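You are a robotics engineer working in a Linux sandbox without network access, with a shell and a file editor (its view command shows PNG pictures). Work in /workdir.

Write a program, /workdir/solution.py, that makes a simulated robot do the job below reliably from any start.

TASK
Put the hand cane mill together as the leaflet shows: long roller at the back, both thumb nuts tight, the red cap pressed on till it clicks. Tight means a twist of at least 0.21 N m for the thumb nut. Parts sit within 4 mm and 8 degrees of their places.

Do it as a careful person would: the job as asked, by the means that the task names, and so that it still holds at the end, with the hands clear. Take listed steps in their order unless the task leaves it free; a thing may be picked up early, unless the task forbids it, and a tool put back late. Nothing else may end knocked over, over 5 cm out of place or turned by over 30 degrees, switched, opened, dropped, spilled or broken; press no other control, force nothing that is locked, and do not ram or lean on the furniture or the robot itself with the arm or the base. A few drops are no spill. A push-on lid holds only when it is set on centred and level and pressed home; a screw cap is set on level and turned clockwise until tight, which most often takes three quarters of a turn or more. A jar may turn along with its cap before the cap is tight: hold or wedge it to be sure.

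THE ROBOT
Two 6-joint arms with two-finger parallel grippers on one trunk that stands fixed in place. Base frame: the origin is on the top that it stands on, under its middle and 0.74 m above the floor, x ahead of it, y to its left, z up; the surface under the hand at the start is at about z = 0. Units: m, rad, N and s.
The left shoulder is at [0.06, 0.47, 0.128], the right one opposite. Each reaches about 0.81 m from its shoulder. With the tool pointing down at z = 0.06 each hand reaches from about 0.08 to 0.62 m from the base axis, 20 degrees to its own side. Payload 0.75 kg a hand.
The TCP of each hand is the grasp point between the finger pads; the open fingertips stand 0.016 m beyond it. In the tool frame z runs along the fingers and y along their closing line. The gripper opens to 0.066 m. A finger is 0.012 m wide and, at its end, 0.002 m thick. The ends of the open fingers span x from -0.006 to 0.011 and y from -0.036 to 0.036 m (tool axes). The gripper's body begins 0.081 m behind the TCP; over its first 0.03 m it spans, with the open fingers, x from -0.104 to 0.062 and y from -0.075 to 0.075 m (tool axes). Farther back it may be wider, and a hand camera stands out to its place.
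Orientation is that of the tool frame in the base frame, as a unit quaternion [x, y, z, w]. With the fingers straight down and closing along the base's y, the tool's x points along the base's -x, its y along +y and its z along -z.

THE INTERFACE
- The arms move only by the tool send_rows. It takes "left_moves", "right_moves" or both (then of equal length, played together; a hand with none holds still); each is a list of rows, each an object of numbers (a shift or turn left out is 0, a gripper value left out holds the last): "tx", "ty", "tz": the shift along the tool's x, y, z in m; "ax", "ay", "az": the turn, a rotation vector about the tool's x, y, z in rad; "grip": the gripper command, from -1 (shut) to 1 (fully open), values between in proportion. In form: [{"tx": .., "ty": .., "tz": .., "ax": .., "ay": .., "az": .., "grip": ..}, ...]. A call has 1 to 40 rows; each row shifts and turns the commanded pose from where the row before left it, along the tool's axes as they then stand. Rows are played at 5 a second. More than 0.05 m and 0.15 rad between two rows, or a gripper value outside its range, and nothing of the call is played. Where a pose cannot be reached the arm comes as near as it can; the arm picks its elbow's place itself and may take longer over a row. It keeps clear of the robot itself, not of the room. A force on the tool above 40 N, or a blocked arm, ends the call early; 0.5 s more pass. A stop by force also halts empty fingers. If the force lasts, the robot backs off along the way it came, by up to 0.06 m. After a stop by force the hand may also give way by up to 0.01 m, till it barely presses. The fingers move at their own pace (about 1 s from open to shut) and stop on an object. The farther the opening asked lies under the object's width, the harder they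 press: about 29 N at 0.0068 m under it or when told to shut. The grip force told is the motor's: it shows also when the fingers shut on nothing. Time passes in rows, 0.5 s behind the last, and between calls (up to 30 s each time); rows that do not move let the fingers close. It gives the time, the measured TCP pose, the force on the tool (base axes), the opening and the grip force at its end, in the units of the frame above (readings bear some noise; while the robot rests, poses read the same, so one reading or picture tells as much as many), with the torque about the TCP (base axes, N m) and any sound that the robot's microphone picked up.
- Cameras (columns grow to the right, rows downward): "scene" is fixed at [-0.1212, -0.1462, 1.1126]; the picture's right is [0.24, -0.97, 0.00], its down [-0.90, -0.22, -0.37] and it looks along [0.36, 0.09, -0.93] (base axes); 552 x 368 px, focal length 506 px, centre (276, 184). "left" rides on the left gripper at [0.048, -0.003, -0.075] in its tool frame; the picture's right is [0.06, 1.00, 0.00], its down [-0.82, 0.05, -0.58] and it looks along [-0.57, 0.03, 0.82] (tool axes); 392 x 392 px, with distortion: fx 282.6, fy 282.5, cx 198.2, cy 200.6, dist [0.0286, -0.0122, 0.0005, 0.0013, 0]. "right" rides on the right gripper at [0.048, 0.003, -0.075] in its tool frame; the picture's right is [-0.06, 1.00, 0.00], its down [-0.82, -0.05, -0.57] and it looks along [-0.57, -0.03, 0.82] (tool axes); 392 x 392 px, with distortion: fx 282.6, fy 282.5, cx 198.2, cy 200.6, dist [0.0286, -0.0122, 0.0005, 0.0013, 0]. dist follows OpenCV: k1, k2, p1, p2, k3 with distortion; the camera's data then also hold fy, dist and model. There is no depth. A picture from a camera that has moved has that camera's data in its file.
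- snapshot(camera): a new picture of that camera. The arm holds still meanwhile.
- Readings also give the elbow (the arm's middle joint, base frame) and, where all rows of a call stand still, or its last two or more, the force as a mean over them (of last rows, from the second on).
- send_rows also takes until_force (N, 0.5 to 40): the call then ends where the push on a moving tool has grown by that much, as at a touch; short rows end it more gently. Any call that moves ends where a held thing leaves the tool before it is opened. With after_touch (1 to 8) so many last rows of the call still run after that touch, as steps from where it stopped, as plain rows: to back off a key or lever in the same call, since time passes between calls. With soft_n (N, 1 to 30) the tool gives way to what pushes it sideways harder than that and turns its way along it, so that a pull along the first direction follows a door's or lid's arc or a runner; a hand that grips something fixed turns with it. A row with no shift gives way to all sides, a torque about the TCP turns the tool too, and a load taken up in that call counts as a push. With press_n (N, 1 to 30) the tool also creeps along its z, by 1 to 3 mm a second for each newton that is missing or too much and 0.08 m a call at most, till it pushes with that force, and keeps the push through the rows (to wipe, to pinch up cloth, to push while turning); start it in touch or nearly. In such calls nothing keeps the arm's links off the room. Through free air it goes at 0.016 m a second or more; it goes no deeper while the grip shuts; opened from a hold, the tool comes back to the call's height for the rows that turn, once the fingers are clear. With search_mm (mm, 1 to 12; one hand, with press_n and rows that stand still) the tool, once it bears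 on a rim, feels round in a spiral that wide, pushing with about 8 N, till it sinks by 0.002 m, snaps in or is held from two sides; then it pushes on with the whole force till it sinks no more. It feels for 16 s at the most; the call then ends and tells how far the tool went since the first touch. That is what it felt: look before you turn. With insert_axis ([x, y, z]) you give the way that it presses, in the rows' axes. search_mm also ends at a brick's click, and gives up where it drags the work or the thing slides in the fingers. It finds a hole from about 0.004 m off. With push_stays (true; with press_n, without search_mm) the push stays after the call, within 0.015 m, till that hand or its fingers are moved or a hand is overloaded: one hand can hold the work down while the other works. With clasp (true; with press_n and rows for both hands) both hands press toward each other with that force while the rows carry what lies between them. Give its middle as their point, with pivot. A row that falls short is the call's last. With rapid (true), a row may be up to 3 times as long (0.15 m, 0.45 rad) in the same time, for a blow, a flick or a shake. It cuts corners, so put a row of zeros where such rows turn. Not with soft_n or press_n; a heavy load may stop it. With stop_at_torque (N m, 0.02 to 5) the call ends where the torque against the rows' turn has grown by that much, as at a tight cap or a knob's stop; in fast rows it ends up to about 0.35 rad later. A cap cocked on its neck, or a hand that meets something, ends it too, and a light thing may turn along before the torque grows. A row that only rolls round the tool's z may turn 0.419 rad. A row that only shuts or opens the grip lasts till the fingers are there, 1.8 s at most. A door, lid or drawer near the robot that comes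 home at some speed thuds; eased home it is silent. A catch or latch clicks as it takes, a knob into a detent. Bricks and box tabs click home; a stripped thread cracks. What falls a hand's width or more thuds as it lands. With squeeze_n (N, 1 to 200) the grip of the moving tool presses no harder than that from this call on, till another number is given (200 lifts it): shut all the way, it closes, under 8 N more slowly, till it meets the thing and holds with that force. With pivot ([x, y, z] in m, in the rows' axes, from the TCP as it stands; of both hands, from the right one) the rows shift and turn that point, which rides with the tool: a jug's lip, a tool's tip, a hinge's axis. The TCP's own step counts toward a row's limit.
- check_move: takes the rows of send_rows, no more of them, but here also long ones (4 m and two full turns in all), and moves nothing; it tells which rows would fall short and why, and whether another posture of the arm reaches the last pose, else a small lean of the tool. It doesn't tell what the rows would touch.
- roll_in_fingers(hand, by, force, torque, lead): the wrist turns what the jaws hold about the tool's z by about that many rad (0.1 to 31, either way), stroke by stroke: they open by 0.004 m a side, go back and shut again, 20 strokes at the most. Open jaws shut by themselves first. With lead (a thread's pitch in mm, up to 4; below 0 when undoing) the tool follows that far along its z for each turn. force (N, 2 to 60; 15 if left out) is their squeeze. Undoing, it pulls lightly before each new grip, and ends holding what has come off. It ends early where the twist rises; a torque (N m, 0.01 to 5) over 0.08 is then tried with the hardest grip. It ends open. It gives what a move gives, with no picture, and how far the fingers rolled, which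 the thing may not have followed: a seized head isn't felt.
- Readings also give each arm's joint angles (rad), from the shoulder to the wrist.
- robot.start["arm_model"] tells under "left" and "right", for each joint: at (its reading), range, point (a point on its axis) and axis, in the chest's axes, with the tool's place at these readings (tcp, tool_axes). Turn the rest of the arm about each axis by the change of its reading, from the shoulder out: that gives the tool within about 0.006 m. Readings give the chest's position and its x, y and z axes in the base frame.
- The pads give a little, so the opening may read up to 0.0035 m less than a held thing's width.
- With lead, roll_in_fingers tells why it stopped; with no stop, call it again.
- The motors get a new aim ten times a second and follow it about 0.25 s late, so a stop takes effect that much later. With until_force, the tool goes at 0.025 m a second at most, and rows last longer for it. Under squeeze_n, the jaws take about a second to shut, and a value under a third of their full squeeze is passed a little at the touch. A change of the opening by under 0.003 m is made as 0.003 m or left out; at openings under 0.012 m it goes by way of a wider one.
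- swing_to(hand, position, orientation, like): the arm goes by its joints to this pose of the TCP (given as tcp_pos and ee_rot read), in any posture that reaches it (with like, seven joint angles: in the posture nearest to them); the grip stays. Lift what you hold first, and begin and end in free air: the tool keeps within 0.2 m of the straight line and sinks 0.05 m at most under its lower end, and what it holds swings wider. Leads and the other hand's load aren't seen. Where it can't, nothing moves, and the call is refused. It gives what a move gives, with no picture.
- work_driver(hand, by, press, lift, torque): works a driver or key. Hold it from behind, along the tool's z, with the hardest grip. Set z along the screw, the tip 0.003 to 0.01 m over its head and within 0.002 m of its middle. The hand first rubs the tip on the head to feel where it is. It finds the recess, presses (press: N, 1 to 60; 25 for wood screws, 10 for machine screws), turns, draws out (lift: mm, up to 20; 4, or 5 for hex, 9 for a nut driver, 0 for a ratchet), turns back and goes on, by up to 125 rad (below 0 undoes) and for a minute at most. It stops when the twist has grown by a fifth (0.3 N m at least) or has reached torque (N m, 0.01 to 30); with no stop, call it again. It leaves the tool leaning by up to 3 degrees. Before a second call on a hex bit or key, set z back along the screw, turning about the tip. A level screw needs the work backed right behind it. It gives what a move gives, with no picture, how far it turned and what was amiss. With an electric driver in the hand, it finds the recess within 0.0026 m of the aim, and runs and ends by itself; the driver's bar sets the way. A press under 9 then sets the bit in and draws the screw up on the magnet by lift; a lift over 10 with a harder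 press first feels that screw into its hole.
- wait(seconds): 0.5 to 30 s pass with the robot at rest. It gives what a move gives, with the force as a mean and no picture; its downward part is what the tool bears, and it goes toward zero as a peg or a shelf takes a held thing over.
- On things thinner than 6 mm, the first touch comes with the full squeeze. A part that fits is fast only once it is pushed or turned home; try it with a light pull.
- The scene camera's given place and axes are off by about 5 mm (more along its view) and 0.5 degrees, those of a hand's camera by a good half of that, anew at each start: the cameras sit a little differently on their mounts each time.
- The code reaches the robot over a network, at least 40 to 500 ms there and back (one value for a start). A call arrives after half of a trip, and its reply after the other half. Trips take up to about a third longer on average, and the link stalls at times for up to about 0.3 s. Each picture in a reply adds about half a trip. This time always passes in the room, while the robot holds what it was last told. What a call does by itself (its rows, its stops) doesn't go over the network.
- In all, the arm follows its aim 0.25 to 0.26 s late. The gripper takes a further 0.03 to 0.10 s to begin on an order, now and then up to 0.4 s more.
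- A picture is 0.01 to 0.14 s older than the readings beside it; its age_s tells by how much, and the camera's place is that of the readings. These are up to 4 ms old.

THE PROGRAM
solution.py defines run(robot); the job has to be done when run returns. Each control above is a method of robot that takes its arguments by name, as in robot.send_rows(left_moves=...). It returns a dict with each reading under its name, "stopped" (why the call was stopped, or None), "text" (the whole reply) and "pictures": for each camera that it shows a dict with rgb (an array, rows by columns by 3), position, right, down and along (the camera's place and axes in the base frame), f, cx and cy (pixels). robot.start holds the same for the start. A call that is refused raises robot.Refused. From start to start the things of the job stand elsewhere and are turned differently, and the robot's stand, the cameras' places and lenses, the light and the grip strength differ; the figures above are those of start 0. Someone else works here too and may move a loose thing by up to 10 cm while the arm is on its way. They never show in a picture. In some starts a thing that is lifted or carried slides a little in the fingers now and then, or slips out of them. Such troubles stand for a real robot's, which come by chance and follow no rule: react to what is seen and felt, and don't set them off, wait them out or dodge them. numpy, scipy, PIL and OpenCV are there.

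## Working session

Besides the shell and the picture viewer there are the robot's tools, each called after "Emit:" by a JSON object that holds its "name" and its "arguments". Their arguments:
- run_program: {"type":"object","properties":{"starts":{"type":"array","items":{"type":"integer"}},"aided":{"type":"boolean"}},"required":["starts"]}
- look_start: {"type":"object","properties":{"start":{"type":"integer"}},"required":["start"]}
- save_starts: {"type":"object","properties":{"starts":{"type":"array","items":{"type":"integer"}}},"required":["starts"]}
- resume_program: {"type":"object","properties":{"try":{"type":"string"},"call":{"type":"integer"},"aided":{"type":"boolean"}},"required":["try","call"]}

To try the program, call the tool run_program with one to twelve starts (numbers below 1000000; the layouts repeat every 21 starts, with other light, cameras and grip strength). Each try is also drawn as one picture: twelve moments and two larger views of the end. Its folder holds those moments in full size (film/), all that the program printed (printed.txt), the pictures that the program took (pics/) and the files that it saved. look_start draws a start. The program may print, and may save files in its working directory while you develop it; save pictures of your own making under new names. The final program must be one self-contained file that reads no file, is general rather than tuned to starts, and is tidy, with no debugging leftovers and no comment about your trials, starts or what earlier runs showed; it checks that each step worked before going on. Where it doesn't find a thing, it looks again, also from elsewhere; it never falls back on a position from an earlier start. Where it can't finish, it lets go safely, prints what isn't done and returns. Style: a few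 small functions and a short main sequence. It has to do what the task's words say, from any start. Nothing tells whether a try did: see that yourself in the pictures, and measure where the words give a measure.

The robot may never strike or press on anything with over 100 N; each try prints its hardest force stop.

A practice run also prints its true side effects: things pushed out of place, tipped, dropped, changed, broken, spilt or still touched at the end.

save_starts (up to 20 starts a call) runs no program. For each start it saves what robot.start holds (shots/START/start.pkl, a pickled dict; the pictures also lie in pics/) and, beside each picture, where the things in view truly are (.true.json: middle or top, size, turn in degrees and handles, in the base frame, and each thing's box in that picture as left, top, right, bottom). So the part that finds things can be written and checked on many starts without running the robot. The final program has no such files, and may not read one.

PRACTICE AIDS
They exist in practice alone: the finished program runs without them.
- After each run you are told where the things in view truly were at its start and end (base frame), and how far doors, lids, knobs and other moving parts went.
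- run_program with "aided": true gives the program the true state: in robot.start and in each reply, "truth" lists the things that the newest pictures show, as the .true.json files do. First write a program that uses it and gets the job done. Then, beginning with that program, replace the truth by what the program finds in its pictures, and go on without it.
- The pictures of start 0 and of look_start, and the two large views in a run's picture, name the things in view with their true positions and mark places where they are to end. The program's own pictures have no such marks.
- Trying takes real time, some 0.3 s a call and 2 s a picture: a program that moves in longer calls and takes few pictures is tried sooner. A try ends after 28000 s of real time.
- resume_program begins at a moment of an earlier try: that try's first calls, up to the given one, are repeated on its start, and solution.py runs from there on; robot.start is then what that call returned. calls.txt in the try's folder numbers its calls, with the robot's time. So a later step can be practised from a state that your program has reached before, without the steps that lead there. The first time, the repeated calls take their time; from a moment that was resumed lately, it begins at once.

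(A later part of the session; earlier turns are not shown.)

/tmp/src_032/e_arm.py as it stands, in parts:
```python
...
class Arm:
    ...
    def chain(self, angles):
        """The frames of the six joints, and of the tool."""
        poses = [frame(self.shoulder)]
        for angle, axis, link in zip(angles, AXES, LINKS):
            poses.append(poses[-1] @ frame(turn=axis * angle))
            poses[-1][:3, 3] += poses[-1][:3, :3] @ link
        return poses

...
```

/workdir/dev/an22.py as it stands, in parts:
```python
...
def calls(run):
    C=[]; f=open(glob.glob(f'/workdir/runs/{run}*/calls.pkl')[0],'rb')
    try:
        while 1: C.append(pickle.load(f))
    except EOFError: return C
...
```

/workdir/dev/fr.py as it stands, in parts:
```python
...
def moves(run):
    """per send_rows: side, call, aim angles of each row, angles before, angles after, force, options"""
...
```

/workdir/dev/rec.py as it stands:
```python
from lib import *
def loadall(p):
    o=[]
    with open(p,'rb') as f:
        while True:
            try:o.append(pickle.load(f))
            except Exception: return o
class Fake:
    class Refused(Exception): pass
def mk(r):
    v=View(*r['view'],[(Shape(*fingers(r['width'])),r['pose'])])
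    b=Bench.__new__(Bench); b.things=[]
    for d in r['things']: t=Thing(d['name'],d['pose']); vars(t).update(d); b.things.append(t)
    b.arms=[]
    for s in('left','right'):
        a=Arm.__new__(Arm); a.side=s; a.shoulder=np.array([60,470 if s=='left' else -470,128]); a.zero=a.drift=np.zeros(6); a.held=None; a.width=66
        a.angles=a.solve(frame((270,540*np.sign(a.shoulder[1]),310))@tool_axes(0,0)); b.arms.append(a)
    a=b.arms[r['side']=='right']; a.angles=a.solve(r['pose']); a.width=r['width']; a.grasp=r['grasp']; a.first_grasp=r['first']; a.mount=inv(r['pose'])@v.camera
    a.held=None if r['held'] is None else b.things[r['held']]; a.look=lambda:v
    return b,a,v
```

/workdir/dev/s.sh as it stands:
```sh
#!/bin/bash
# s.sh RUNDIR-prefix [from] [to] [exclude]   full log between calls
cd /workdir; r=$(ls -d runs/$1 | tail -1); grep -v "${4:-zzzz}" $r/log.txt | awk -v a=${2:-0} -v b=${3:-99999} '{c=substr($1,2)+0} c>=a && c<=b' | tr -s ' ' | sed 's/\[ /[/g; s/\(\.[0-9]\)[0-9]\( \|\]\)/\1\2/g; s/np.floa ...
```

Emit:
{"name": "run_program", "arguments": {"starts": [21,25,26,32], "aided": true}}

```text
start 21: the program ran to its end; ended at 178 s after 102 calls; force stops 0; side effects: none; picture: runs/033_start21/film.png
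truly, at the start (base frame, m): mill foot middle [0.211, -0.147, 0.061], turned -79.0 degrees; bush middle [0.204, 0.373, 0.011], turned -154.0 degrees; long roller middle [0.32, 0.213, 0.07], turned -108.0 degrees; drive gear middle [0.188, -0.615, 0.012], turned 131.0 degrees; bush middle [0.341, 0.033, 0.011], turned -166.0 degrees; short roller middle [0.407, 0.332, 0.052], turned -135.0 degrees; gear middle [0.41, -0.113, 0.008], turned -144.0 degrees; bush middle [0.213, 0.056, 0.011], turned -115.0 degrees; short roller middle [0.428, -0.056, 0.022], turned 0.0 degrees; gear middle [0.274, -0.5, 0.008], turned 49.0 degrees; spacer middle [0.191, 0.113, 0.034], turned 53.0 degrees; spacer middle [0.495, -0.164, 0.034], turned -107.0 degrees; strainer cup middle [0.305, 0.145, 0.015], turned 32.0 degrees; bearing plate middle [0.383, -0.403, 0.018], turned -81.0 degrees; crank middle [0.478, -0.345, 0.032], turned 88.0 degrees; thumb nut middle [0.166, -0.34, 0.008], turned 121.0 degrees
truly, at the end (base frame, m): mill foot middle [0.21, -0.15, 0.061], turned -81.0 degrees; bush middle [0.204, 0.373, 0.011], turned -154.0 degrees; long roller middle [0.32, 0.213, 0.07], turned -108.0 degrees; drive gear middle [0.188, -0.615, 0.012], turned 131.0 degrees; bush middle [0.341, 0.033, 0.011], turned -166.0 degrees; short roller middle [0.407, 0.332, 0.052], turned -135.0 degrees; gear middle [0.41, -0.113, 0.008], turned -144.0 degrees; bush middle [0.222, -0.204, 0.041], turned -159.0 degrees; short roller middle [0.428, -0.056, 0.022], turned 0.0 degrees; gear middle [0.274, -0.5, 0.008], turned 49.0 degrees; spacer middle [0.191, 0.113, 0.034], turned 53.0 degrees; spacer middle [0.495, -0.164, 0.034], turned -107.0 degrees; strainer cup middle [0.305,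 0.145, 0.015], turned 32.0 degrees; bearing plate middle [0.383, -0.403, 0.018], turned -81.0 degrees; crank middle [0.478, -0.345, 0.032], turned 88.0 degrees; thumb nut middle [0.166, -0.34, 0.008], turned 121.0 degrees

start 25: the program ran to its end; ended at 212 s after 105 calls; force stops 0; side effects: none; picture: runs/033_start25/film.png
truly, at the start (base frame, m): mill foot middle [0.27, -0.034, 0.061], turned -96.0 degrees; bush middle [0.057, 0.221, 0.011], turned -6.0 degrees; long roller middle [0.529, 0.205, 0.07], turned 50.0 degrees; drive gear middle [0.48, -0.389, 0.012], turned -10.0 degrees; bush middle [0.395, 0.409, 0.011], turned -79.0 degrees; short roller middle [0.534, 0.288, 0.052], turned -133.0 degrees; gear middle [0.239, -0.231, 0.008], turned -106.0 degrees; bush middle [0.119, 0.348, 0.011], turned -15.0 degrees; short roller middle [0.451, 0.055, 0.052], turned -141.0 degrees; spacer middle [0.486, -0.004, 0.034], turned 99.0 degrees; spacer middle [0.439, -0.015, 0.034], turned 159.0 degrees; strainer cup middle [0.269, 0.402, 0.015], turned 18.0 degrees; bearing plate middle [0.398, -0.402, 0.018], turned -92.0 degrees; crank middle [0.413, -0.14, 0.032], turned 79.0 degrees; thumb nut middle [0.133, -0.254, 0.008], turned 13.0 degrees; thumb nut middle [0.193, -0.326, 0.008], turned -30.0 degrees
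truly, at the end (base frame, m): mill foot middle [0.267, -0.027, 0.061], turned -93.0 degrees; bush middle [0.276, 0.06, 0.041], turned 49.0 degrees; long roller middle [0.529, 0.205, 0.07], turned 50.0 degrees; drive gear middle [0.48, -0.389, 0.012], turned -10.0 degrees; bush middle [0.395, 0.409, 0.011], turned -79.0 degrees; short roller middle [0.534, 0.288, 0.052], turned -133.0 degrees; gear middle [0.239, -0.231, 0.008], turned -106.0 degrees; bush middle [0.119, 0.348, 0.011], turned -15.0 degrees; short roller middle [0.451, 0.055, 0.052], turned -141.0 degrees; gear middle [0.233, -0.491, 0.008], turned 28.0 degrees; spacer middle [0.486, -0.004, 0.034], turned 99.0 degrees; spacer middle [0.439, -0.015, 0.034], turned 159.0 degrees; strainer cup middle [0.269, 0.402, 0.015], turned 18.0 degrees; bearing plate middle [0.398, -0.402, 0.018], turned -92.0 degrees; crank middle [0.413, -0.14, 0.032], turned 79.0 degrees; thumb nut middle [0.133, -0.254, 0.008], turned 13.0 degrees

start 26: the program ran to its end; ended at 456 s after 229 calls; force stops 0; side effects: none; picture: runs/033_start26/film.png
truly, at the start (base frame, m): mill foot middle [0.195, -0.002, 0.061], turned -109.0 degrees; bush middle [0.04, 0.173, 0.011], turned 49.0 degrees; long roller middle [0.566, 0.262, 0.07], turned 44.0 degrees; drive gear middle [0.369, -0.029, 0.012], turned 73.0 degrees; bush middle [0.435, 0.008, 0.011], turned -83.0 degrees; short roller middle [0.322, 0.493, 0.052], turned -22.0 degrees; gear middle [0.186, -0.405, 0.008], turned -179.0 degrees; bush middle [0.221, 0.337, 0.011], turned -63.0 degrees; short roller middle [0.366, 0.06, 0.022], turned -14.0 degrees; gear middle [0.294, -0.365, 0.008], turned 169.0 degrees; spacer middle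 [0.251, 0.259, 0.034], turned 50.0 degrees; spacer middle [0.459, 0.237, 0.034], turned 20.0 degrees; strainer cup middle [0.283, 0.355, 0.015], turned -106.0 degrees; bearing plate middle [0.436, -0.246, 0.018], turned -93.0 degrees; crank middle [0.226, -0.555, 0.032], turned 70.0 degrees; thumb nut middle [0.207, -0.216, 0.008], turned -77.0 degrees
truly, at the end (base frame, m): mill foot middle [0.195, -0.003, 0.061], turned -109.0 degrees; bush middle [0.173, -0.054, 0.041], turned 81.0 degrees; long roller middle [0.566, 0.262, 0.07], turned 44.0 degrees; drive gear middle [0.369, -0.029, 0.012], turned 73.0 degrees; bush middle [0.435, 0.008, 0.011], turned -83.0 degrees; short roller middle [0.322, 0.493, 0.052], turned -22.0 degrees; gear middle [0.186, -0.405, 0.008], turned -179.0 degrees; short roller middle [0.366, 0.06, 0.022], turned -14.0 degrees; gear middle [0.294, -0.365, 0.008], turned 169.0 degrees; spacer middle [0.251, 0.259, 0.034], turned 50.0 degrees; spacer middle [0.459, 0.237, 0.034], turned 20.0 degrees; strainer cup middle [0.283, 0.355, 0.015], turned -106.0 degrees; bearing plate middle [0.436, -0.246, 0.018], turned -93.0 degrees; crank middle [0.226, -0.555, 0.032], turned 70.0 degrees; thumb nut middle [0.207, -0.216, 0.008], turned -77.0 degrees; thumb nut middle [0.286, -0.26, 0.008], turned 7.0 degrees

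start 32: the program ran to its end; ended at 214 s after 130 calls; force stops 0; side effects: sh bush0 is still touched; picture: runs/033_start32/film.png
truly, at the start (base frame, m): mill foot middle [0.257, -0.112, 0.061], turned -90.0 degrees; bush middle [0.327, 0.064, 0.011], turned -121.0 degrees; long roller middle [0.282, 0.239, 0.07], turned -41.0 degrees; drive gear middle [0.42, -0.093, 0.012], turned -175.0 degrees; bush middle [0.099, 0.346, 0.011], turned 98.0 degrees; short roller middle [0.349, 0.356, 0.052], turned -45.0 degrees; gear middle [0.214, -0.45, 0.008], turned 132.0 degrees; bush middle [0.327, 0.17, 0.011], turned 107.0 degrees; short roller middle [0.47, 0.176, 0.052], turned 65.0 degrees; gear middle [0.348, -0.311, 0.008], turned 61.0 degrees; spacer middle [0.089, 0.058, 0.034], turned 142.0 degrees; spacer middle [0.16, 0.029, 0.034], turned -90.0 degrees; strainer cup middle [0.124, 0.166, 0.015], turned 69.0 degrees; bearing plate middle [0.338, -0.499, 0.018], turned -98.0 degrees; crank middle [0.232, -0.599, 0.032], turned 60.0 degrees; thumb nut middle [0.154, -0.2, 0.008], turned 91.0 degrees
truly, at the end (base frame, m): mill foot middle [0.255, -0.103, 0.061], turned -88.0 degrees; bush middle [0.285, -0.046, 0.069], turned -94.0 degrees; long roller middle [0.282, 0.239, 0.07], turned -41.0 degrees; drive gear middle [0.42, -0.093, 0.012], turned -175.0 degrees; bush middle [0.099, 0.346, 0.011], turned 98.0 degrees; short roller middle [0.349, 0.356, 0.052], turned -45.0 degrees; gear middle [0.214, -0.45, 0.008], turned 132.0 degrees; bush middle [0.327, 0.17, 0.011], turned 107.0 degrees; short roller middle [0.47, 0.176, 0.052], turned 65.0 degrees; gear middle [0.348, -0.311, 0.008], turned 61.0 degrees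; spacer middle [0.089, 0.058, 0.034], turned 142.0 degrees; spacer middle [0.16, 0.029, 0.034], turned -90.0 degrees; strainer cup middle [0.124, 0.166, 0.015], turned 69.0 degrees; bearing plate middle [0.338, -0.499, 0.018], turned -98.0 degrees; crank middle [0.232, -0.599, 0.032], turned 60.0 degrees; thumb nut middle [0.154, -0.2, 0.008], turned 91.0 degrees
```

```bash
cd /workdir; for s in 21 25 26 32; do echo == $s; grep -h "TRIAL\|TROUBLE\|CRASH\|PLACE\|PLAN" runs/033_start$s/log.txt | tr -s ' ' | cut -c1-140; done; W=330 dev/s.sh 033_start26 38 125 'MILL\|LOAD'
```

```text
== 21
c4 #0 PLAN bush right 11.0 lean 0 [212.65 59.86 18. ]
c21 #6 PLACE [39.85 -0.45 16.5 ] reach 342.49479808781655 joints [ 1.04 0.06 2.02 -0. 1.05 0. ]
c36 #10 TRIAL lines [ 0. -0.] ok wiggles 2 T z28 t1
c54 #15 TRIAL circles [-0. -0.] ok wiggles 1 T z29 t4
c72 #20 TRIAL builtin [-0. -0.] ok wiggles 0 T z28 t0
c93 #25 TRIAL lines [ 0.95 -1.16] FAIL wiggles 3 T z41 t5
c102 #26 TROUBLE the bush left the fingers
== 25
c4 #0 PLAN bush left 9.3 lean 0 [ 58.18 223.59 18. ]
c18 #6 PLACE [-39.85 -0.45 16.5 ] reach 516.224315703187 joints [-1.12 0.62 1.18 -0.01 1.34 -0.07]
c31 #10 TRIAL lines [ 0. -0.] ok wiggles 1 T z28 t0
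c49 #15 TRIAL circles [-0. -0.] ok wiggles 1 T z29 t1
c68 #20 TRIAL builtin [-0. -0.] FAIL wiggles 1 T z34 t15
c96 #25 TRIAL lines [ 0.88 -1.22] FAIL wiggles 2 T z38 t33
c105 #26 TROUBLE the bush left the fingers
== 26
c4 #0 PLAN bush left 9.4 lean 0 [ 43.4 173.48 18. ]
c21 #6 PLACE [39.85 -0.45 16.5 ] reach 536.9435229993019 joints [-1.32 0.7 1.02 0. 1.42 -0.01]
c35 #10 TRIAL lines [-0. -0.] ok wiggles 1 T z29 t1
c56 #15 TRIAL circles [ 0. -0.] ok wiggles 2 T z29 t3
c75 #20 TRIAL builtin [-0. 0.] ok wiggles 0 T z28 t0
c95 #25 TRIAL lines [0.91 1.19] ok wiggles 2 T z29 t2
c112 #30 TRIAL circles [0.18 1.49] FAIL wiggles 2 T z31 t4
c130 #35 TRIAL builtin [-1.05 -1.08] ok wiggles 1 T z30 t6
c152 #40 TRIAL lines [-0.52 -2.24] FAIL wiggles 3 T z41 t2
c177 #45 TRIAL circles [ 0.03 -2.3 ] FAIL wiggles 3 T z41 t7
c197 #50 TRIAL builtin [2.3 0.06] FAIL wiggles 1 T z41 t14
c219 #55 TRIAL lines [0. 0.] FAIL wiggles 1 T z38 t25
c229 #56 TROUBLE the bush left the fingers
== 32
c4 #0 PLAN bush left 12.2 lean 12 [324.93 64.35 18. ]
c18 #6 PLACE [-39.85 -0.45 16.5 ] reach 580.866608341441 joints [-1.21 0.72 1. -0.01 1.22 0.1 ]
c29 #10 TRIAL lines [-0. -0.] ok wiggles 0 T z29 t1
c47 #15 TRIAL circles [-0. 0.] ok wiggles 0 T z28 t1
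c64 #20 TRIAL builtin [0. 0.] ok wiggles 0 T z28 t1
c85 #25 TRIAL lines [ 1.44 -0.41] ok wiggles 1 T z29 t3
c103 #30 TRIAL circles [0.82 1.26] ok wiggles 2 T z31 t4
c121 #35 TRIAL builtin [-0.37 1.45] FAIL wiggles 1 T z32 t8
c130 #36 TROUBLE the bush left the fingers
c41 #11 == trial 1 t87
c43 #13 SEEN [0.5 -0.3 24.3 -0.1 -0. -0.0]
c43 #13 top [-0.1 0.5] 24.3 F [3.1 -9.4 -1.2] T z52 t1
c44 #13 air [0.8 -0.6] 18.1 F [-1.1 6.3 0. ] -1.9 T z46 t1
c45 #13 air [0.8 0.6] 16.4 F [-1.5 4.8 -0.7] -0.1 T z44 t0
c46 #15 SEEN [0.9 0.9 16.1 0.3 -0.0 -0.1]
c46 #15 seen [1.1 0.6] 16.1 F [-1.5 4.8 -0.7] T z44 t0
c47 #15 step [-0.3 0.4] 15.8 F [0.2 2.1 0.5] 0.8 1.2 T z44 t1
c48 #15 step [-1.1 0.5] 15.4 F [0.6 -0.5 0.7] 1.5 1.4 T z43 t1
c49 #15 step [0.7 -1.0] 13.5 F [1.1 -2.9 5.6] 0.7 6.3 T z41 t1
c50 #15 wiggle [0.6 -0.8] 13.3 F [0.1 -3.2 5.6] 0.5 6.3 T z41 t1
c51 #15 step [0.4 -0.7] 13.3 F [0. -2.3 7.1] -0.0 7.8 T z41 t1
c52 #15 wiggle [2.2 -0.3] 12.3 F [-1.7 6. -1. ] -1.1 -0.3 T z40 t3
c53 #15 step [2.1 -0.1] 11.2 F [-2. 3.5 0.4] -1.1 1.1 T z39 t3
c54 #15 step [1.9 -0.1] 10.6 F [-1. 3.9 0.1] -0.6 0.8 T z38 t3
c55 #15 step [1.1 -0.1] 9.7 F [0.2 -0.8 1.9] -0.3 2.6 T z37 t3
c56 #15 home [0.3 0.3] 1.0 F [0.4 0.5 4. ] 1.5 T z29 t3
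c56 #15 TRIAL circles [0. -0.] ok wiggles 2 T z29 t3
c62 #16 == trial 2 t120
c64 #18 SEEN [-0.5 1.0 23.4 0.2 -0.0 -0.2]
c64 #18 top [0.8 -0.7] 23.4 F [1.3 -10.2 -0.9] T z51 t1
c65 #18 air [0.2 0.4] 19.4 F [0.9 0.3 0.6] -0.6 T z47 t1
c66 #18 air [-0.7 0.4] 17.3 F [0.6 -1.1 0.6] 0.8 T z45 t1
c67 #20 SEEN [0.2 -0.8 17.1 -0.3 -0.2 -0.3]
c67 #20 seen [-0.6 0.4 ] 17.2 F [0.6 -1.1 0.6] T z45 t1
c68 #20 step [-0.3 -1.2] 14.8 F [-0.2 3.3 -0.6] -1.2 -1.2 T z42 t1
c69 #20 step [0.2 0.3] 13.2 F [-2.2 5.5 -0.4] -1.8 -1.0 T z41 t1
c70 #20 step [0.3 0.3] 13.0 F [-0.3 0.9 0.4] -0.9 -0.2 T z40 t1
c71 #20 step [0.4 0.3] 12.7 F [0.1 -2. 1.2] -0.1 0.6 T z40 t1
c72 #20 step [0.5 0.2] 11.4 F [1.4 -2.2 1.4] -0.3 0.8 T z39 t1
c73 #20 step [0.6 0.2] 11.0 F [0.7 -0.3 1.6] 0.4 1.0 T z39 t1
c74 #20 step [1.0 0.5] 9.8 F [-0.3 1.7 1.7] 0.3 1.1 T z37 t1
c75 #20 home [0.2 0.4] 0.4 F [1. -0.2 6.6] 0.9 T z28 t0
c75 #20 TRIAL builtin [-0. 0.] ok wiggles 0 T z28 t0
c81 #21 == trial 3 t145
c83 #23 SEEN [-0.1 -1.4 24.2 -0.0 -0. -0.1]
c83 #23 top [-1.4 0.2] 24.3 F [2.7 -9.9 -1.6] T z52 t1
c84 #23 air [2.2 2.5 ] 19.3 F [-0.8 0.9 -0.5] -0.7 T z46 t0
c85 #23 air [1.5 0.6] 14.8 F [0.8 -1.2 1.3] -1.7 T z42 t0
c86 #25 SEEN [1.0 1.1 14.3 0.3 0.0 -0.1]
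c86 #25 seen [1.4 0.7] 14.4 F [0.8 -1.2 1.3] T z42 t0
c87 #25 step [1.3 2.1] 14.1 F [-0.1 0.9 1.5] 0.8 0.2 T z42 t0
c88 #25 step [-0.3 1.4] 13.8 F [-0.4 -2.5 7.2] 1.6 5.9 T z41 t0
c89 #25 wiggle [-0.5 1.8 ] 13.8 F [-1.4 3.6 1.5] 1.7 0.2 T z41 t0
c90 #25 step [-0.5 1.8] 13.8 F [-0.3 3. 4.4] 2.7 3.1 T z41 t0
c91 #25 wiggle [0.7 0.6] 11.9 F [-0.1 1.7 0.6] 0.8 -0.7 T z39 t2
c92 #25 step [0.4 0.8] 11.6 F [-0.9 0.6 0.4] 1.6 -0.9 T z39 t2
c93 #25 step [0.2 1.0] 10.3 F [-0.4 1.6 1.5] 1.4 0.2 T z38 t2
c94 #25 step [0.2 0.8] 8.3 F [0.6 -1.4 1.4] 0.5 0.1 T z36 t2
c95 #25 home [-0.3 0.7] 1.1 F [0. -0.4 1. ] 1.6 T z29 t2
c95 #25 TRIAL lines [0.9 1.1] ok wiggles 2 T z29 t2
c101 #26 == trial 4 t176
c103 #28 SEEN [0.4 -0.1 27.6 0.3 -0.1 -0.1]
c103 #28 top [-0.0 0.4] 27.6 F [-1.2 4.5 -0.1] T z55 t0
c104 #28 air [1.0 1.6] 17.9 F [1.7 -1.1 2.4] -2.1 T z46 t1
c105 #28 air [0.8 1.1] 15.3 F [-1.8 2.6 -0.1] -1.2 T z43 t1
c106 #30 SEEN [1.1 0.5 15.5 0.8 -0.6 0.0]
c106 #30 seen [0.8 1. ] 15.5 F [-1.8 2.6 -0.1] T z43 t1
c107 #30 step [0.7 0.6] 14.1 F [-0.2 3. 1. ] -0.3 1.1 T z42 t1
c108 #30 step [-0.8 0.7] 13.8 F [-0.4 0.4 7.3] 0.5 7.4 T z41 t1
c109 #30 wiggle [-0.2 0.5] 12.9 F [0. -3.5 6.3] -0.4 6.4 T z41 t4
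c110 #30 step [-0.2 0.5] 12.9 F [-0.4 -1.5 8.7] 0.7 8.8 T z41 t4
c111 #30 wiggle [1.1 -0.0] 9.7 F [-0.5 3.1 -0.1] -2.5 0.0 T z38 t4
c112 #30 home [-0.1 -0.1] 3.6 F [-1.1 1.4 2.5] 4.1 T z31 t4
c112 #30 TRIAL circles [0.1 1.4] FAIL wiggles 2 T z31 t4
c121 #31 == trial 5 t215
c123 #33 SEEN [0.8 0.9 24.9 0.2 -0.0 -0.3 ]
c123 #33 top [1.2 0.5] 24.9 F [3. -10.4 -0.1] T z53 t0
c124 #33 air [-1.6 -0.7] 19.5 F [-0.4 0.2 2. ] -0.5 T z47 t1
c125 #33 air [-0.1 -0.9 ] 14.5 F [1.8 -1.1 0.2] -2.0 T z42 t1
```

```bash
cd /workdir/dev && export OMP_NUM_THREADS=1 OPENBLAS_NUM_THREADS=1; cat fr.py | head -40; cat jt.py; cat jt2.py
```

```text
from rec import *
def armof(s):
    a=Arm.__new__(Arm); a.side=s; a.shoulder=np.array([60,470 if s=='left' else -470,128]); a.zero=a.drift=np.zeros(6); return a
def moves(run):
    """per send_rows: side, call, aim angles of each row, angles before, angles after, force, options"""
    A={s:armof(s) for s in('left','right')}; aim={}; q={}; out=[]
    for i,(n,k,r) in enumerate(loadall(f'/workdir/runs/{run}/calls.pkl')):
        if n=='snapshot': continue
        s=k.get('hand') or ('left' if 'left_moves' in k else 'right'); a=A[s]
        P=frame(np.array(r[s+'_tcp_pos'])*1000,Rotation.from_quat(r[s+'_ee_rot']).as_rotvec()); now=a.solve(P)
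        if n=='swing_to': aim[s]=frame(np.array(k['position'])*1000,Rotation.from_quat(k['orientation']).as_rotvec())
        elif n=='send_rows' and s in aim:
            rows=[a.solve(aim[s])]
            for row in k[s+'_moves']:
                aim[s]=aim[s]@nudge(np.array([row.get(x,0) for x in('tx','ty','tz','ax','ay','az')])*[1000,1000,1000,1,1,1]); rows.append(a.solve(aim[s]))
            if not r['stopped'] and all(x is not None for x in rows) and 'press_n' not in k:
                out.append(dict(side=s,call=i+1,aims=np.array(rows),q0=q.get(s),q1=now,force=np.array(r[s+'_contact_force']),torque=np.array(r[s+'_torque']),grip='grip' in k[s+'_moves'][0],width=r[s+'_grip_width'],pos=P[:3,3],arm=a))
        q[s]=now
    return out
if __name__=='__main__':
  for run in sys.argv[1:]:
    M=moves(run)
    for s in('left','right'):
        o=''
        for j in range(6):
            e={1:[],-1:[]}
            for m in M:
                if m['side']!=s or m['q0'] is None or m['grip'] or m['force'][2]>4: continue
                d=m['q1'][j]-m['q0'][j]; last=m['aims'][-3][j]-m['aims'][-4][j] if len(m['aims'])>3 else 0
                if abs(d)>0.002 and d*last>0: e[int(np.sign(d))].append((m['aims'][-1][j]-m['q1'][j]-m['arm'].lag(m['q1'],0)[j])*1000)
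            if e[1] and e[-1]: o+=f' | {(np.median(e[1])-np.median(e[-1]))/2:4.1f} o{(np.median(e[1])+np.median(e[-1]))/2:5.1f} s{(np.std(e[1])+np.std(e[-1]))/2:3.1f}'
        print(run,s[0],o)
from fr import *
M=moves(sys.argv[1]); a,b=int(sys.argv[2]),int(sys.argv[3])
for m in M:
    if a<=m['call']<=b:
        da=(m['aims'][-1]-m['aims'][0])*1000; dq=(m['q1']-m['q0'])*1000; e=(m['aims'][-1]-m['q1']-m['arm'].lag(m['q1'],0))*1000
        print(m['call'],len(m['aims'])-1,'|'.join(f'{x:6.1f}{y:6.1f}{z:6.1f}' for x,y,z in zip(da[[0,1,2,4,5]],dq[[0,1,2,4,5]],e[[0,1,2,4,5]])),f"{m['force'][2]:5.1f}")
from fr import *
run,a,b,s=sys.argv[1],int(sys.argv[2]),int(sys.argv[3]),sys.argv[4]
C=loadall(f'/workdir/runs/{run}/calls.pkl'); M={m['call']:m for m in moves(run)}; A=armof(s)
for i in range(a,b+1):
    n,k,r=C[i-1]
    if s+'_tcp_pos' not in r: print(i,n,list(r)); continue
    P=frame(np.array(r[s+'_tcp_pos'])*1000,Rotation.from_quat(r[s+'_ee_rot']).as_rotvec()); q=A.solve(P)*1000; J=np.array(r[s+'_joint angles'])*1000
    print(i,n[:4],round(r['time_s'],1),'J',J[[0,1,3,4,5,6]].round().astype(int),'q',q.round().astype(int),'aim',(M[i]['aims'][-1]*1000).round().astype(int) if i in M else '',r[s+'_contact_force'])
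```

```bash
cd /workdir/dev && export OMP_NUM_THREADS=1 OPENBLAS_NUM_THREADS=1; cat > jt.py <<'E'
from fr import *
M=moves(sys.argv[1]); a,b=int(sys.argv[2]),int(sys.argv[3])
for m in M:
    if a<=m['call']<=b:
        da=(m['aims'][-1]-m['aims'][0])*1000; dq=(m['q1']-m['q0'])*1000; e=(m['aims'][-1]-m['q1']-m['arm'].lag(m['q1'],0))*1000
        P=m['arm'].chain(m['q1']); tool=P[6][:3,3]
        tau=np.array([P[j][:3,:3]@AXES[j]@(np.cross((tool-P[j][:3,3])/1000,m['force'])+m['torque']) for j in range(6)])
        print(m['call'],len(m['aims'])-1,'|'.join(f'{x:6.1f}{y:6.1f}{z:6.1f}{t:6.2f}' for x,y,z,t in zip(da[:5],dq[:5],e[:5],tau[:5])),f"{m['force'][2]:5.1f}")
E
echo "daim dq lead torque per joint 1..5"; python3 jt.py 033_start26 42 112
```

```text
daim dq lead torque per joint 1..5
42 5    0.7   0.8   3.1  0.31| -12.5 -16.6 -18.5  0.23|  39.5  36.9   5.2 -1.96|  -7.3  -3.3  -7.1  0.24| -29.6 -28.5   0.7 -1.80  -1.2
44 4    0.0   0.4   2.6  0.29|  35.4   7.9   9.0  0.20|   8.8   6.6   7.5  1.43|  -2.3  -6.4  -3.0 -0.00| -11.5  -7.0  -3.8  1.07   0.0
45 3   -0.0   0.7   1.9 -0.09|   1.3   2.2   8.0  0.78|   3.2   1.8   8.9  1.58|   7.6   4.4   0.2 -0.15|  -8.1  -3.1  -8.8  1.08  -0.7
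47 3   -0.0   0.6   1.3  0.41|   0.9  -0.5   9.4 -0.01|   2.1   1.8   9.2  0.49|  -7.3  -2.0  -5.1  0.17|  -8.0  -8.2  -8.5  0.53   0.5
48 3   -0.0  -0.3   1.7  0.24|   0.9  -0.3  10.6 -0.26|   2.2   1.8   9.6 -0.21|  -2.0   1.1  -8.2  0.13|  -1.7  -5.9  -4.3  0.03   0.7
49 3    0.0  -0.1   1.8  0.17|   0.9   1.1  10.3 -3.05|   2.1   4.7   7.0 -2.30|  -2.3  -6.5  -4.0  0.12|   9.7   1.9   3.5 -0.47   5.6
50 12   -0.0   1.0   0.8 -0.37|   0.0  -0.7  11.0 -2.94|  -0.0   1.8   5.2 -2.20|   4.6  -1.6   2.1 -0.16|  -7.6  -2.5  -1.7 -0.36   5.6
51 3   -0.0   0.2   0.6 -0.33|   0.9  -1.8  13.7 -3.65|   2.1   3.3   4.0 -2.39|  -0.0  -0.2   2.4 -0.19|  -3.0  -4.3  -0.4 -0.17   7.1
52 22    0.0  -0.1   0.7 -0.03|  -0.0   2.6  11.1  0.95|   0.0  -1.1   5.0  1.91|   0.0   2.2   0.2 -0.09|  -0.0   8.3  -8.8  1.23  -1.0
53 3   -0.0   0.3   0.4 -0.52|   0.9   1.6  10.5  0.17|   2.1   0.9   6.2  1.00|  -0.0   0.0   0.1 -0.26|  -3.0  -2.5  -9.3  0.88   0.4
54 3   -0.0   0.1   0.3  0.00|   0.9   1.4  10.0  0.40|   2.1  -0.6   8.8  1.19|  -0.0   0.0   0.1 -0.04|  -3.0  -0.9 -11.4  0.97   0.1
55 3    0.0  -0.0   0.3  0.01|   0.9   1.4   9.6 -0.87|   2.0   0.5  10.3 -0.57|  -0.0  -0.2   0.3 -0.02|  -3.0  -4.7  -9.6  0.04   1.9
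56 6   -0.0   0.5  -0.2  0.28|   9.2   6.7  12.1 -1.83|  18.0  17.5  10.7 -0.79|  -0.1   1.3  -1.1  0.12| -27.2 -28.6  -8.1  0.35   4.0
57 1    0.0  -0.4   0.2  0.31|   0.0   2.3   9.9 -0.42|   0.0   4.7   6.0  0.15|   0.0   0.1  -1.2  0.15|   0.0  -7.1  -1.1  0.36   1.1
58 9   -6.3  -2.4  -3.7  0.07|  10.3   3.7  16.5  0.72| -34.1 -14.2 -13.9  1.75|   9.7   4.3   4.2 -0.02|  27.5  11.7  14.7  1.10  -0.7
59 5   -0.0  -0.1  -3.6 -0.22|   1.9   0.8  17.5  0.46|   3.4  -1.5  -9.0  1.62|   0.0  -0.0   4.2 -0.19|  -5.3   0.7   8.8  1.15  -0.1
60 1    0.0  -1.6  -2.0  0.04|   0.0   3.4  14.2 -1.26|   0.0  -6.7  -2.3 -0.27|   0.0   5.9  -1.7  0.04|   0.0   5.8   2.9  0.40   2.7
61 9   -0.0  -0.3  -1.7  0.14| -52.5 -20.6 -17.8  1.63| -54.9 -51.4  -5.6  0.08|   0.0   0.6  -2.4 -0.02|  73.6  70.6   6.0 -0.85  -3.7
63 6   -0.0   0.3  -2.0 -0.70| -16.5 -18.8 -15.7  0.05|  47.8  45.1  -2.9 -2.16|  -4.6  -6.6  -0.4 -0.18| -41.1 -39.9   4.9 -1.87  -0.9
65 4    0.0  -0.7  -1.2  0.49|  34.8   3.9  15.2 -0.15|   7.0   6.8  -2.7  0.01|   8.1   7.2   0.5  0.14| -13.4 -12.6   4.0  0.18   0.6
66 3   -0.0   0.2  -1.4  0.18|   2.3   0.4  17.2 -0.21|   5.7   6.5  -3.5 -0.31|  -6.6  -0.3  -5.7  0.11|  -9.1 -12.6   7.6 -0.06   0.6
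68 3   -0.0  -0.1  -1.3  0.38|   0.9   5.0  13.1  0.40|   2.1  -1.1  -0.3  0.89|  -1.8  -6.9  -0.6  0.14|  -0.1   0.9   6.6  0.52  -0.6
69 3   -0.0   0.2  -1.5 -0.40|   0.9   4.0  10.0  0.46|   2.1  -1.6   3.3  1.49|   9.9   6.2   3.1 -0.17|  -1.7   2.7   2.2  1.02  -0.4
70 3   -0.0   0.0  -1.6 -0.04|   0.9  -0.2  11.1 -0.19|   2.1   1.0   4.4  0.09|   0.0   0.0   3.1 -0.06|  -3.0  -0.8  -0.0  0.15   0.4
71 3   -0.0   0.0  -1.6 -0.19|   0.9  -0.1  12.2 -0.63|   2.1   1.3   5.2 -0.73|   0.0   0.0   3.0 -0.09|  -3.0  -1.1  -1.9 -0.25   1.2
72 3    0.0  -0.3  -1.3  0.41|   0.9   0.5  12.6 -0.77|   2.1   3.4   3.8 -0.91|   0.0   0.0   3.0  0.16|  -3.0  -4.0  -0.9 -0.34   1.4
73 3    0.0   0.0  -1.3  0.35|   0.9  -0.0  13.5 -0.69|   2.0   1.4   4.4 -0.40|   0.0   0.0   3.0  0.07|  -3.0  -1.4  -2.5  0.10   1.6
74 3    0.0   0.4  -1.8  0.07|   0.9   2.4  12.1 -0.67|   2.0  -0.2   6.7  0.07|   0.0   0.2   2.8  0.01|  -3.0   0.6  -6.1  0.46   1.7
75 6   -0.0  -0.2  -1.6  0.50|   9.4   8.9  12.6 -3.27|  18.0  15.9   8.8 -1.76|   0.0   0.1   2.7  0.12| -27.4 -27.6  -5.9  0.19   6.6
76 1    0.0  -0.6  -0.9 -0.05|   0.0  -0.2  12.8 -0.80|   0.0   9.6  -0.8 -0.93|   0.0   5.9  -3.2 -0.04|   0.0  -9.7   3.7 -0.35   1.4
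77 11    0.0  -0.7  -0.2  0.31|  15.7  17.8  10.9  0.84| -45.2 -45.7  -0.2  2.06|  -6.7  -6.4  -3.4  0.07|  43.1  43.9   2.9  1.36  -0.7
78 5    3.8   2.7   0.9 -0.44| -30.6  -5.7 -14.0  0.10|  18.0  12.0   5.8 -1.50|   0.0  -2.8  -0.6 -0.09| -12.9  -6.3  -3.7 -1.30  -1.0
79 1    0.0   0.8   0.1 -0.11|   0.0  -3.0 -11.1 -0.45|   0.0   5.7   0.0 -1.89|   0.0  -0.2  -0.4  0.09|   0.0  -5.4   1.7 -1.40  -0.1
80 9   -0.0  -0.8   0.9  0.43| -25.4 -20.7 -15.9  1.53| -60.6 -54.2  -6.2  0.50|   0.0   0.5  -0.9  0.12|  76.0  70.5   7.3 -0.42  -3.3
82 5    0.0   0.3   0.6  0.04| -11.5  -4.3 -23.2  0.43|  39.1  19.9  13.0 -1.93|  -1.5  -2.0  -0.3  0.10| -35.8 -25.2  -3.2 -1.88  -1.6
84 4    0.0   2.0  -1.4 -0.30|  35.4  -2.5  14.6  0.29|   8.8  21.3   0.4  0.38|   8.8   5.2   3.3 -0.11|  -2.0  -9.4   4.2  0.17  -0.5
85 4   -0.0  -0.3  -1.1  0.26|   2.2   5.6  11.2 -0.64|   5.5   4.9   1.0 -0.59| -10.3  -7.2   0.2  0.15| -13.5 -11.4   2.1 -0.12   1.3
87 3    0.0  -0.4  -0.7  0.10|   0.9   1.3  10.9 -0.57|   2.1  -1.4   4.5 -0.04|   6.7   7.3  -0.4 -0.00|  -5.2   1.0  -4.0  0.35   1.5
88 3    0.0   2.0  -2.7 -0.53|   0.9   0.9  10.9 -3.75|   2.1  -0.5   7.1 -2.48|  -8.8  -7.7  -1.5 -0.03|  -4.9  -7.0  -2.0 -0.22   7.2
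89 12    0.0   2.5  -5.2 -0.22|   0.0  -0.3  11.2 -0.70|   0.0   0.4   6.7  0.40|   4.6  -4.4   7.5 -0.14|  -0.0  -1.2  -0.8  0.61   1.5
90 3   -0.0  -1.1  -4.2  0.26|   0.9  -0.2  12.3 -2.25|   2.1   0.4   8.4 -0.63|  -0.0   2.9   4.6  0.11|  -3.0  -0.4  -3.4  0.48   4.4
91 12    0.0  -2.0  -2.2  0.20|  -0.0   0.4  11.9 -0.09|   0.0   5.7   2.7  0.37|   0.0  -1.1   5.6  0.01|  -0.0  -1.8  -1.6  0.44   0.6
92 3    0.0   0.5  -2.7 -0.38|   0.9  -1.0  13.7 -0.02|   2.1   2.7   2.0  0.23|  -0.0  -0.2   5.9 -0.17|  -3.0  -4.6   0.0  0.30   0.4
93 3   -0.0   0.3  -3.0  0.00|   0.9   1.7  12.9 -0.51|   2.1   1.3   2.8  0.17|  -0.0   0.0   5.8 -0.01|  -3.0  -3.0   0.1  0.50   1.5
94 3   -0.0  -0.4  -2.7  0.09|   0.9   1.6  12.3 -0.72|   2.0   3.9   0.9 -0.68|  -0.0   0.0   5.8  0.04|  -3.0  -5.5   2.6 -0.17   1.4
95 5    0.0  -0.8  -1.9 -0.04|   8.1   7.9  12.5 -0.41|  15.5  10.3   6.0 -0.25|  -0.0   1.5   4.2 -0.03| -23.5 -19.7  -1.2  0.07   1.0
96 1    0.0  -0.8  -1.2  0.73|   0.0  -1.8  14.2 -0.16|   0.0  10.6  -4.6  0.29|   0.0   7.2  -3.0  0.21|   0.0 -10.7   9.5  0.35   0.6
97 10   -5.2  -3.9  -2.4  0.13|  14.8  17.6  11.6  0.50| -35.0 -38.9  -0.7  2.02|   0.0  -0.3  -2.7  0.05|  32.0  39.7   1.7  1.48   0.0
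98 4   -0.0   0.1  -2.5  0.04|  -0.0  -0.6  12.2 -0.80|  18.0  13.8   3.5 -0.90|  -0.0   0.1  -2.8  0.02| -12.9 -13.2   2.0 -0.29   1.5
99 1    0.0   2.8  -5.3  0.17|   0.0  -0.4  12.5 -2.00|   0.0   2.7   0.8 -1.26|   0.0   0.0  -2.9  0.19|   0.0  -2.4   4.4 -0.05   3.9
100 8   -0.0  -3.2  -2.1  0.06| -52.9 -24.8 -15.7  1.03| -58.3 -53.1  -4.3 -0.19|   0.0  -2.4  -0.4  0.04|  73.5  73.6   4.3 -0.77  -2.5
102 4   -0.0   0.3  -2.4 -0.01|  40.2   5.6  18.9  0.33| -11.3  -5.3 -10.3  1.20|   7.8   6.2   1.1 -0.07|  12.1   8.0   8.3  0.94  -0.1
104 5   -0.0   0.0  -2.4  0.76|   5.5  11.9  12.6 -1.21|  30.5  11.7   8.5 -0.90|   4.7   5.2   0.6  0.27| -28.1 -14.0  -5.8 -0.11   2.4
105 3   -0.0  -0.4  -2.0 -0.58|   1.0   4.7   9.0  0.36|   2.6   0.3  10.9  0.89|  -5.3  -1.3  -3.4 -0.18|  -7.6  -3.4 -10.0  0.69  -0.1
107 3    0.0  -0.6  -1.4  0.29|   0.9   1.7   8.2 -0.18|   2.1   1.7  11.3  0.61|   6.8   0.0   3.4  0.14|  -5.9  -3.3 -12.6  0.74   1.0
108 3   -0.0  -2.0   0.6 -0.11|   0.9   1.3   7.8 -3.60|   2.1  -1.2  14.6 -1.74|   3.7   5.2   2.0 -0.00|  -5.4  -5.9 -12.1  0.39   7.3
109 12    0.0   0.2   0.4 -0.47|  -0.0  -6.2  14.0 -3.38|   0.0  14.3   0.3 -2.50|   0.0  -1.5   3.5 -0.07|  -0.0 -12.4   0.4 -0.44   6.3
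110 3   -0.0   0.0   0.4 -0.34|   0.9   0.0  14.9 -4.48|   2.1   0.0   2.4 -2.63|   0.0   0.0   3.5  0.00|  -3.0   0.0  -2.6  0.01   8.7
111 22    0.0  -0.7   1.1  0.20|   0.0   4.0  10.9  0.46|  -0.0   3.6  -1.3  1.02|   0.0  -0.9   4.4 -0.03|   0.0  -0.4  -2.2  0.80  -0.1
112 6   -0.0  -0.1   1.3 -0.36|   9.3   5.4  14.8 -1.01|  17.8  10.8   5.7 -0.10|   0.1  -0.2   4.6 -0.14| -27.1 -21.9  -7.4  0.52   2.5
```

```bash
cd /workdir/dev && export OMP_NUM_THREADS=1 OPENBLAS_NUM_THREADS=1; python3 jt2.py 033_start26 63 76 left; python3 jt2.py 033_start26 102 110 left; python3 -c "
from rec import *
C=loadall('/workdir/runs/033_start26/calls.pkl')
print(C[67][2]['text'][:900]); print(C[67][1])"
```

```text
63 send 122.1 J [1330  682 1070  -45 1393   84] q [-1329   680  1074    45  1392   -84] aim [-1331   641  1064    45  1396   -85] [1.3, -10.2, -0.9]
64 snapshot ['stopped', 'text', 'taken', 'truth']
65 send 123.9 J [1330  684 1080  -52 1377   84] q [-1330   683  1081    52  1379   -87] aim [-1331   676  1071    53  1383   -85] [0.9, 0.3, 0.6]
66 send 125.2 J [1330  686 1084  -52 1368   80] q [-1330   684  1087    52  1366   -82] aim [-1331   678  1077    46  1374   -81] [0.6, -1.1, 0.6]
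67 snapshot ['stopped', 'text', 'taken', 'truth']
68 send 126.7 J [1330  691 1084  -44 1368   80] q [-1330   689  1086    45  1367   -82] aim [-1331   679  1079    44  1374   -81] [-0.2, 3.3, -0.6]
69 send 128.0 J [1330  695 1084  -51 1368   80] q [-1329   693  1085    51  1370   -80] aim [-1331   680  1081    54  1372   -86] [-2.2, 5.5, -0.4]
70 send 129.3 J [1330  695 1084  -51 1370   80] q [-1329   693  1086    51  1369   -82] aim [-1331   681  1083    54  1369   -86] [-0.3, 0.9, 0.4]
71 send 130.5 J [1330  695 1084  -51 1368   80] q [-1329   692  1087    51  1368   -82] aim [-1331   681  1085    54  1366   -86] [0.1, -2.0, 1.2]
72 send 131.8 J [1330  695 1087  -51 1365   80] q [-1330   693  1090    51  1364   -82] aim [-1331   682  1087    54  1363   -86] [1.4, -2.2, 1.4]
73 send 133.1 J [1330  696 1089  -51 1365   80] q [-1330   693  1092    51  1363   -82] aim [-1331   683  1089    54  1360   -86] [0.7, -0.3, 1.6]
74 send 134.3 J [1330  698 1089  -51 1365   82] q [-1329   695  1092    52  1363   -82] aim [-1331   684  1091    54  1357   -86] [-0.3, 1.7, 1.7]
75 send 136.2 J [1330  707 1107  -52 1335   82] q [-1329   704  1108    52  1336   -83] aim [-1331   694  1109    54  1330   -86] [1.0, -0.2, 6.6]
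76 send 137.2 J [1330  707 1115  -58 1326   86] q [-1330   704  1117    57  1326   -87] aim [-1331   694  1109    54  1330   -86] [0.5, -2.4, 1.4]
102 send 177.2 J [1330  702 1031  -52 1436   86] q [-1330   699  1034    54  1436   -88] aim [-1332   695  1016    55  1444   -92] [-1.2, 4.5, -0.1]
103 snapshot ['stopped', 'text', 'taken', 'truth']
104 send 179.2 J [1330  714 1044  -59 1421   89] q [-1330   711  1045    59  1422   -89] aim [-1332   701  1047    60  1416   -93] [1.7, -1.1, 2.4]
105 send 180.4 J [1332  717 1044  -59 1419   91] q [-1330   716  1046    58  1418   -89] aim [-1332   702  1049    54  1408   -93] [-1.8, 2.6, -0.1]
106 snapshot ['stopped', 'text', 'taken', 'truth']
107 send 182.0 J [1332  721 1044  -59 1415   91] q [-1331   718  1047    58  1415   -90] aim [-1332   702  1052    61  1402   -94] [-0.2, 3.0, 1.0]
108 send 183.3 J [1332  721 1045  -63 1408   94] q [-1333   719  1046    63  1409   -96] aim [-1332   703  1054    65  1397   -95] [-0.4, 0.4, 7.3]
109 send 186.4 J [1333  716 1058  -61 1398   89] q [-1333   713  1060    61  1397   -89] aim [-1332   703  1054    65  1397   -95] [0.0, -3.5, 6.3]
110 send 187.6 J [1333  714 1059  -61 1396   89] q [-1333   713  1060    61  1397   -89] aim [-1332   704  1056    65  1394   -95] [-0.4, -1.5, 8.7]
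time_s: 126.7
left_tcp_pos: [0.1953, -0.0432, 0.0608]
left_ee_rot: [0.588, 0.809, 0.017, 0.014]
left_contact_force: [-0.2, 3.3, -0.6]
left_mean force: [-1.15, 3.78, -0.27]
left_torque: [-0.12, -0.07, 0.04]
left_grip_width: 0.0308
left_grip_force: 33.2
left_joint angles: [1.33, 0.691, 0.0, 1.084, -0.044, 1.368, 0.08]
left_elbow: [0.1169, 0.2399, 0.321]
right_tcp_pos: [0.2656, -0.5417, 0.3128]
right_ee_rot: [0.159, 0.987, -0.023, -0.013]
right_contact_force: [0.1, -0.3, -0.4]
right_mean force: [-0.34, -0.17, -0.18]
right_torque: [0.0, -0.02, -0.01]
right_grip_width: 0.0661
right_grip_force: 0.0
right_joint angles: [-0.291, -0.412, 0.0, 1.695, -0.051, 1.88, 0.012]
right_elbow: [-0.0029, -0.451, 0.4271]
left joints allow a turn about the tool's z of: [3.142, -2.967]
chest position: [-0.0002, -0.0001, 0.1278]
chest axes: [[1.0, 0.0, 0.0], [0.0, 1.0, 0.0], [0.0, 0.0, 1.0]]
{'left_moves': [{'tx': 0.00061768, 'ty': -0.00035423, 'tz': 0.0010936, 'ax': 0.00152668, 'ay': 0.00303387, 'az': 0.00012752}, {'tx': 0.0, 'ty': 0.0, 'tz': -0.0, 'ax': -0.0, 'ay': -0.0, 'az': -0.0}, {'tx': 0.0, 'ty': 0.0, 'tz': -0.0, 'ax': -0.0, 'ay': -0.0, 'az': -0.0}]}
```

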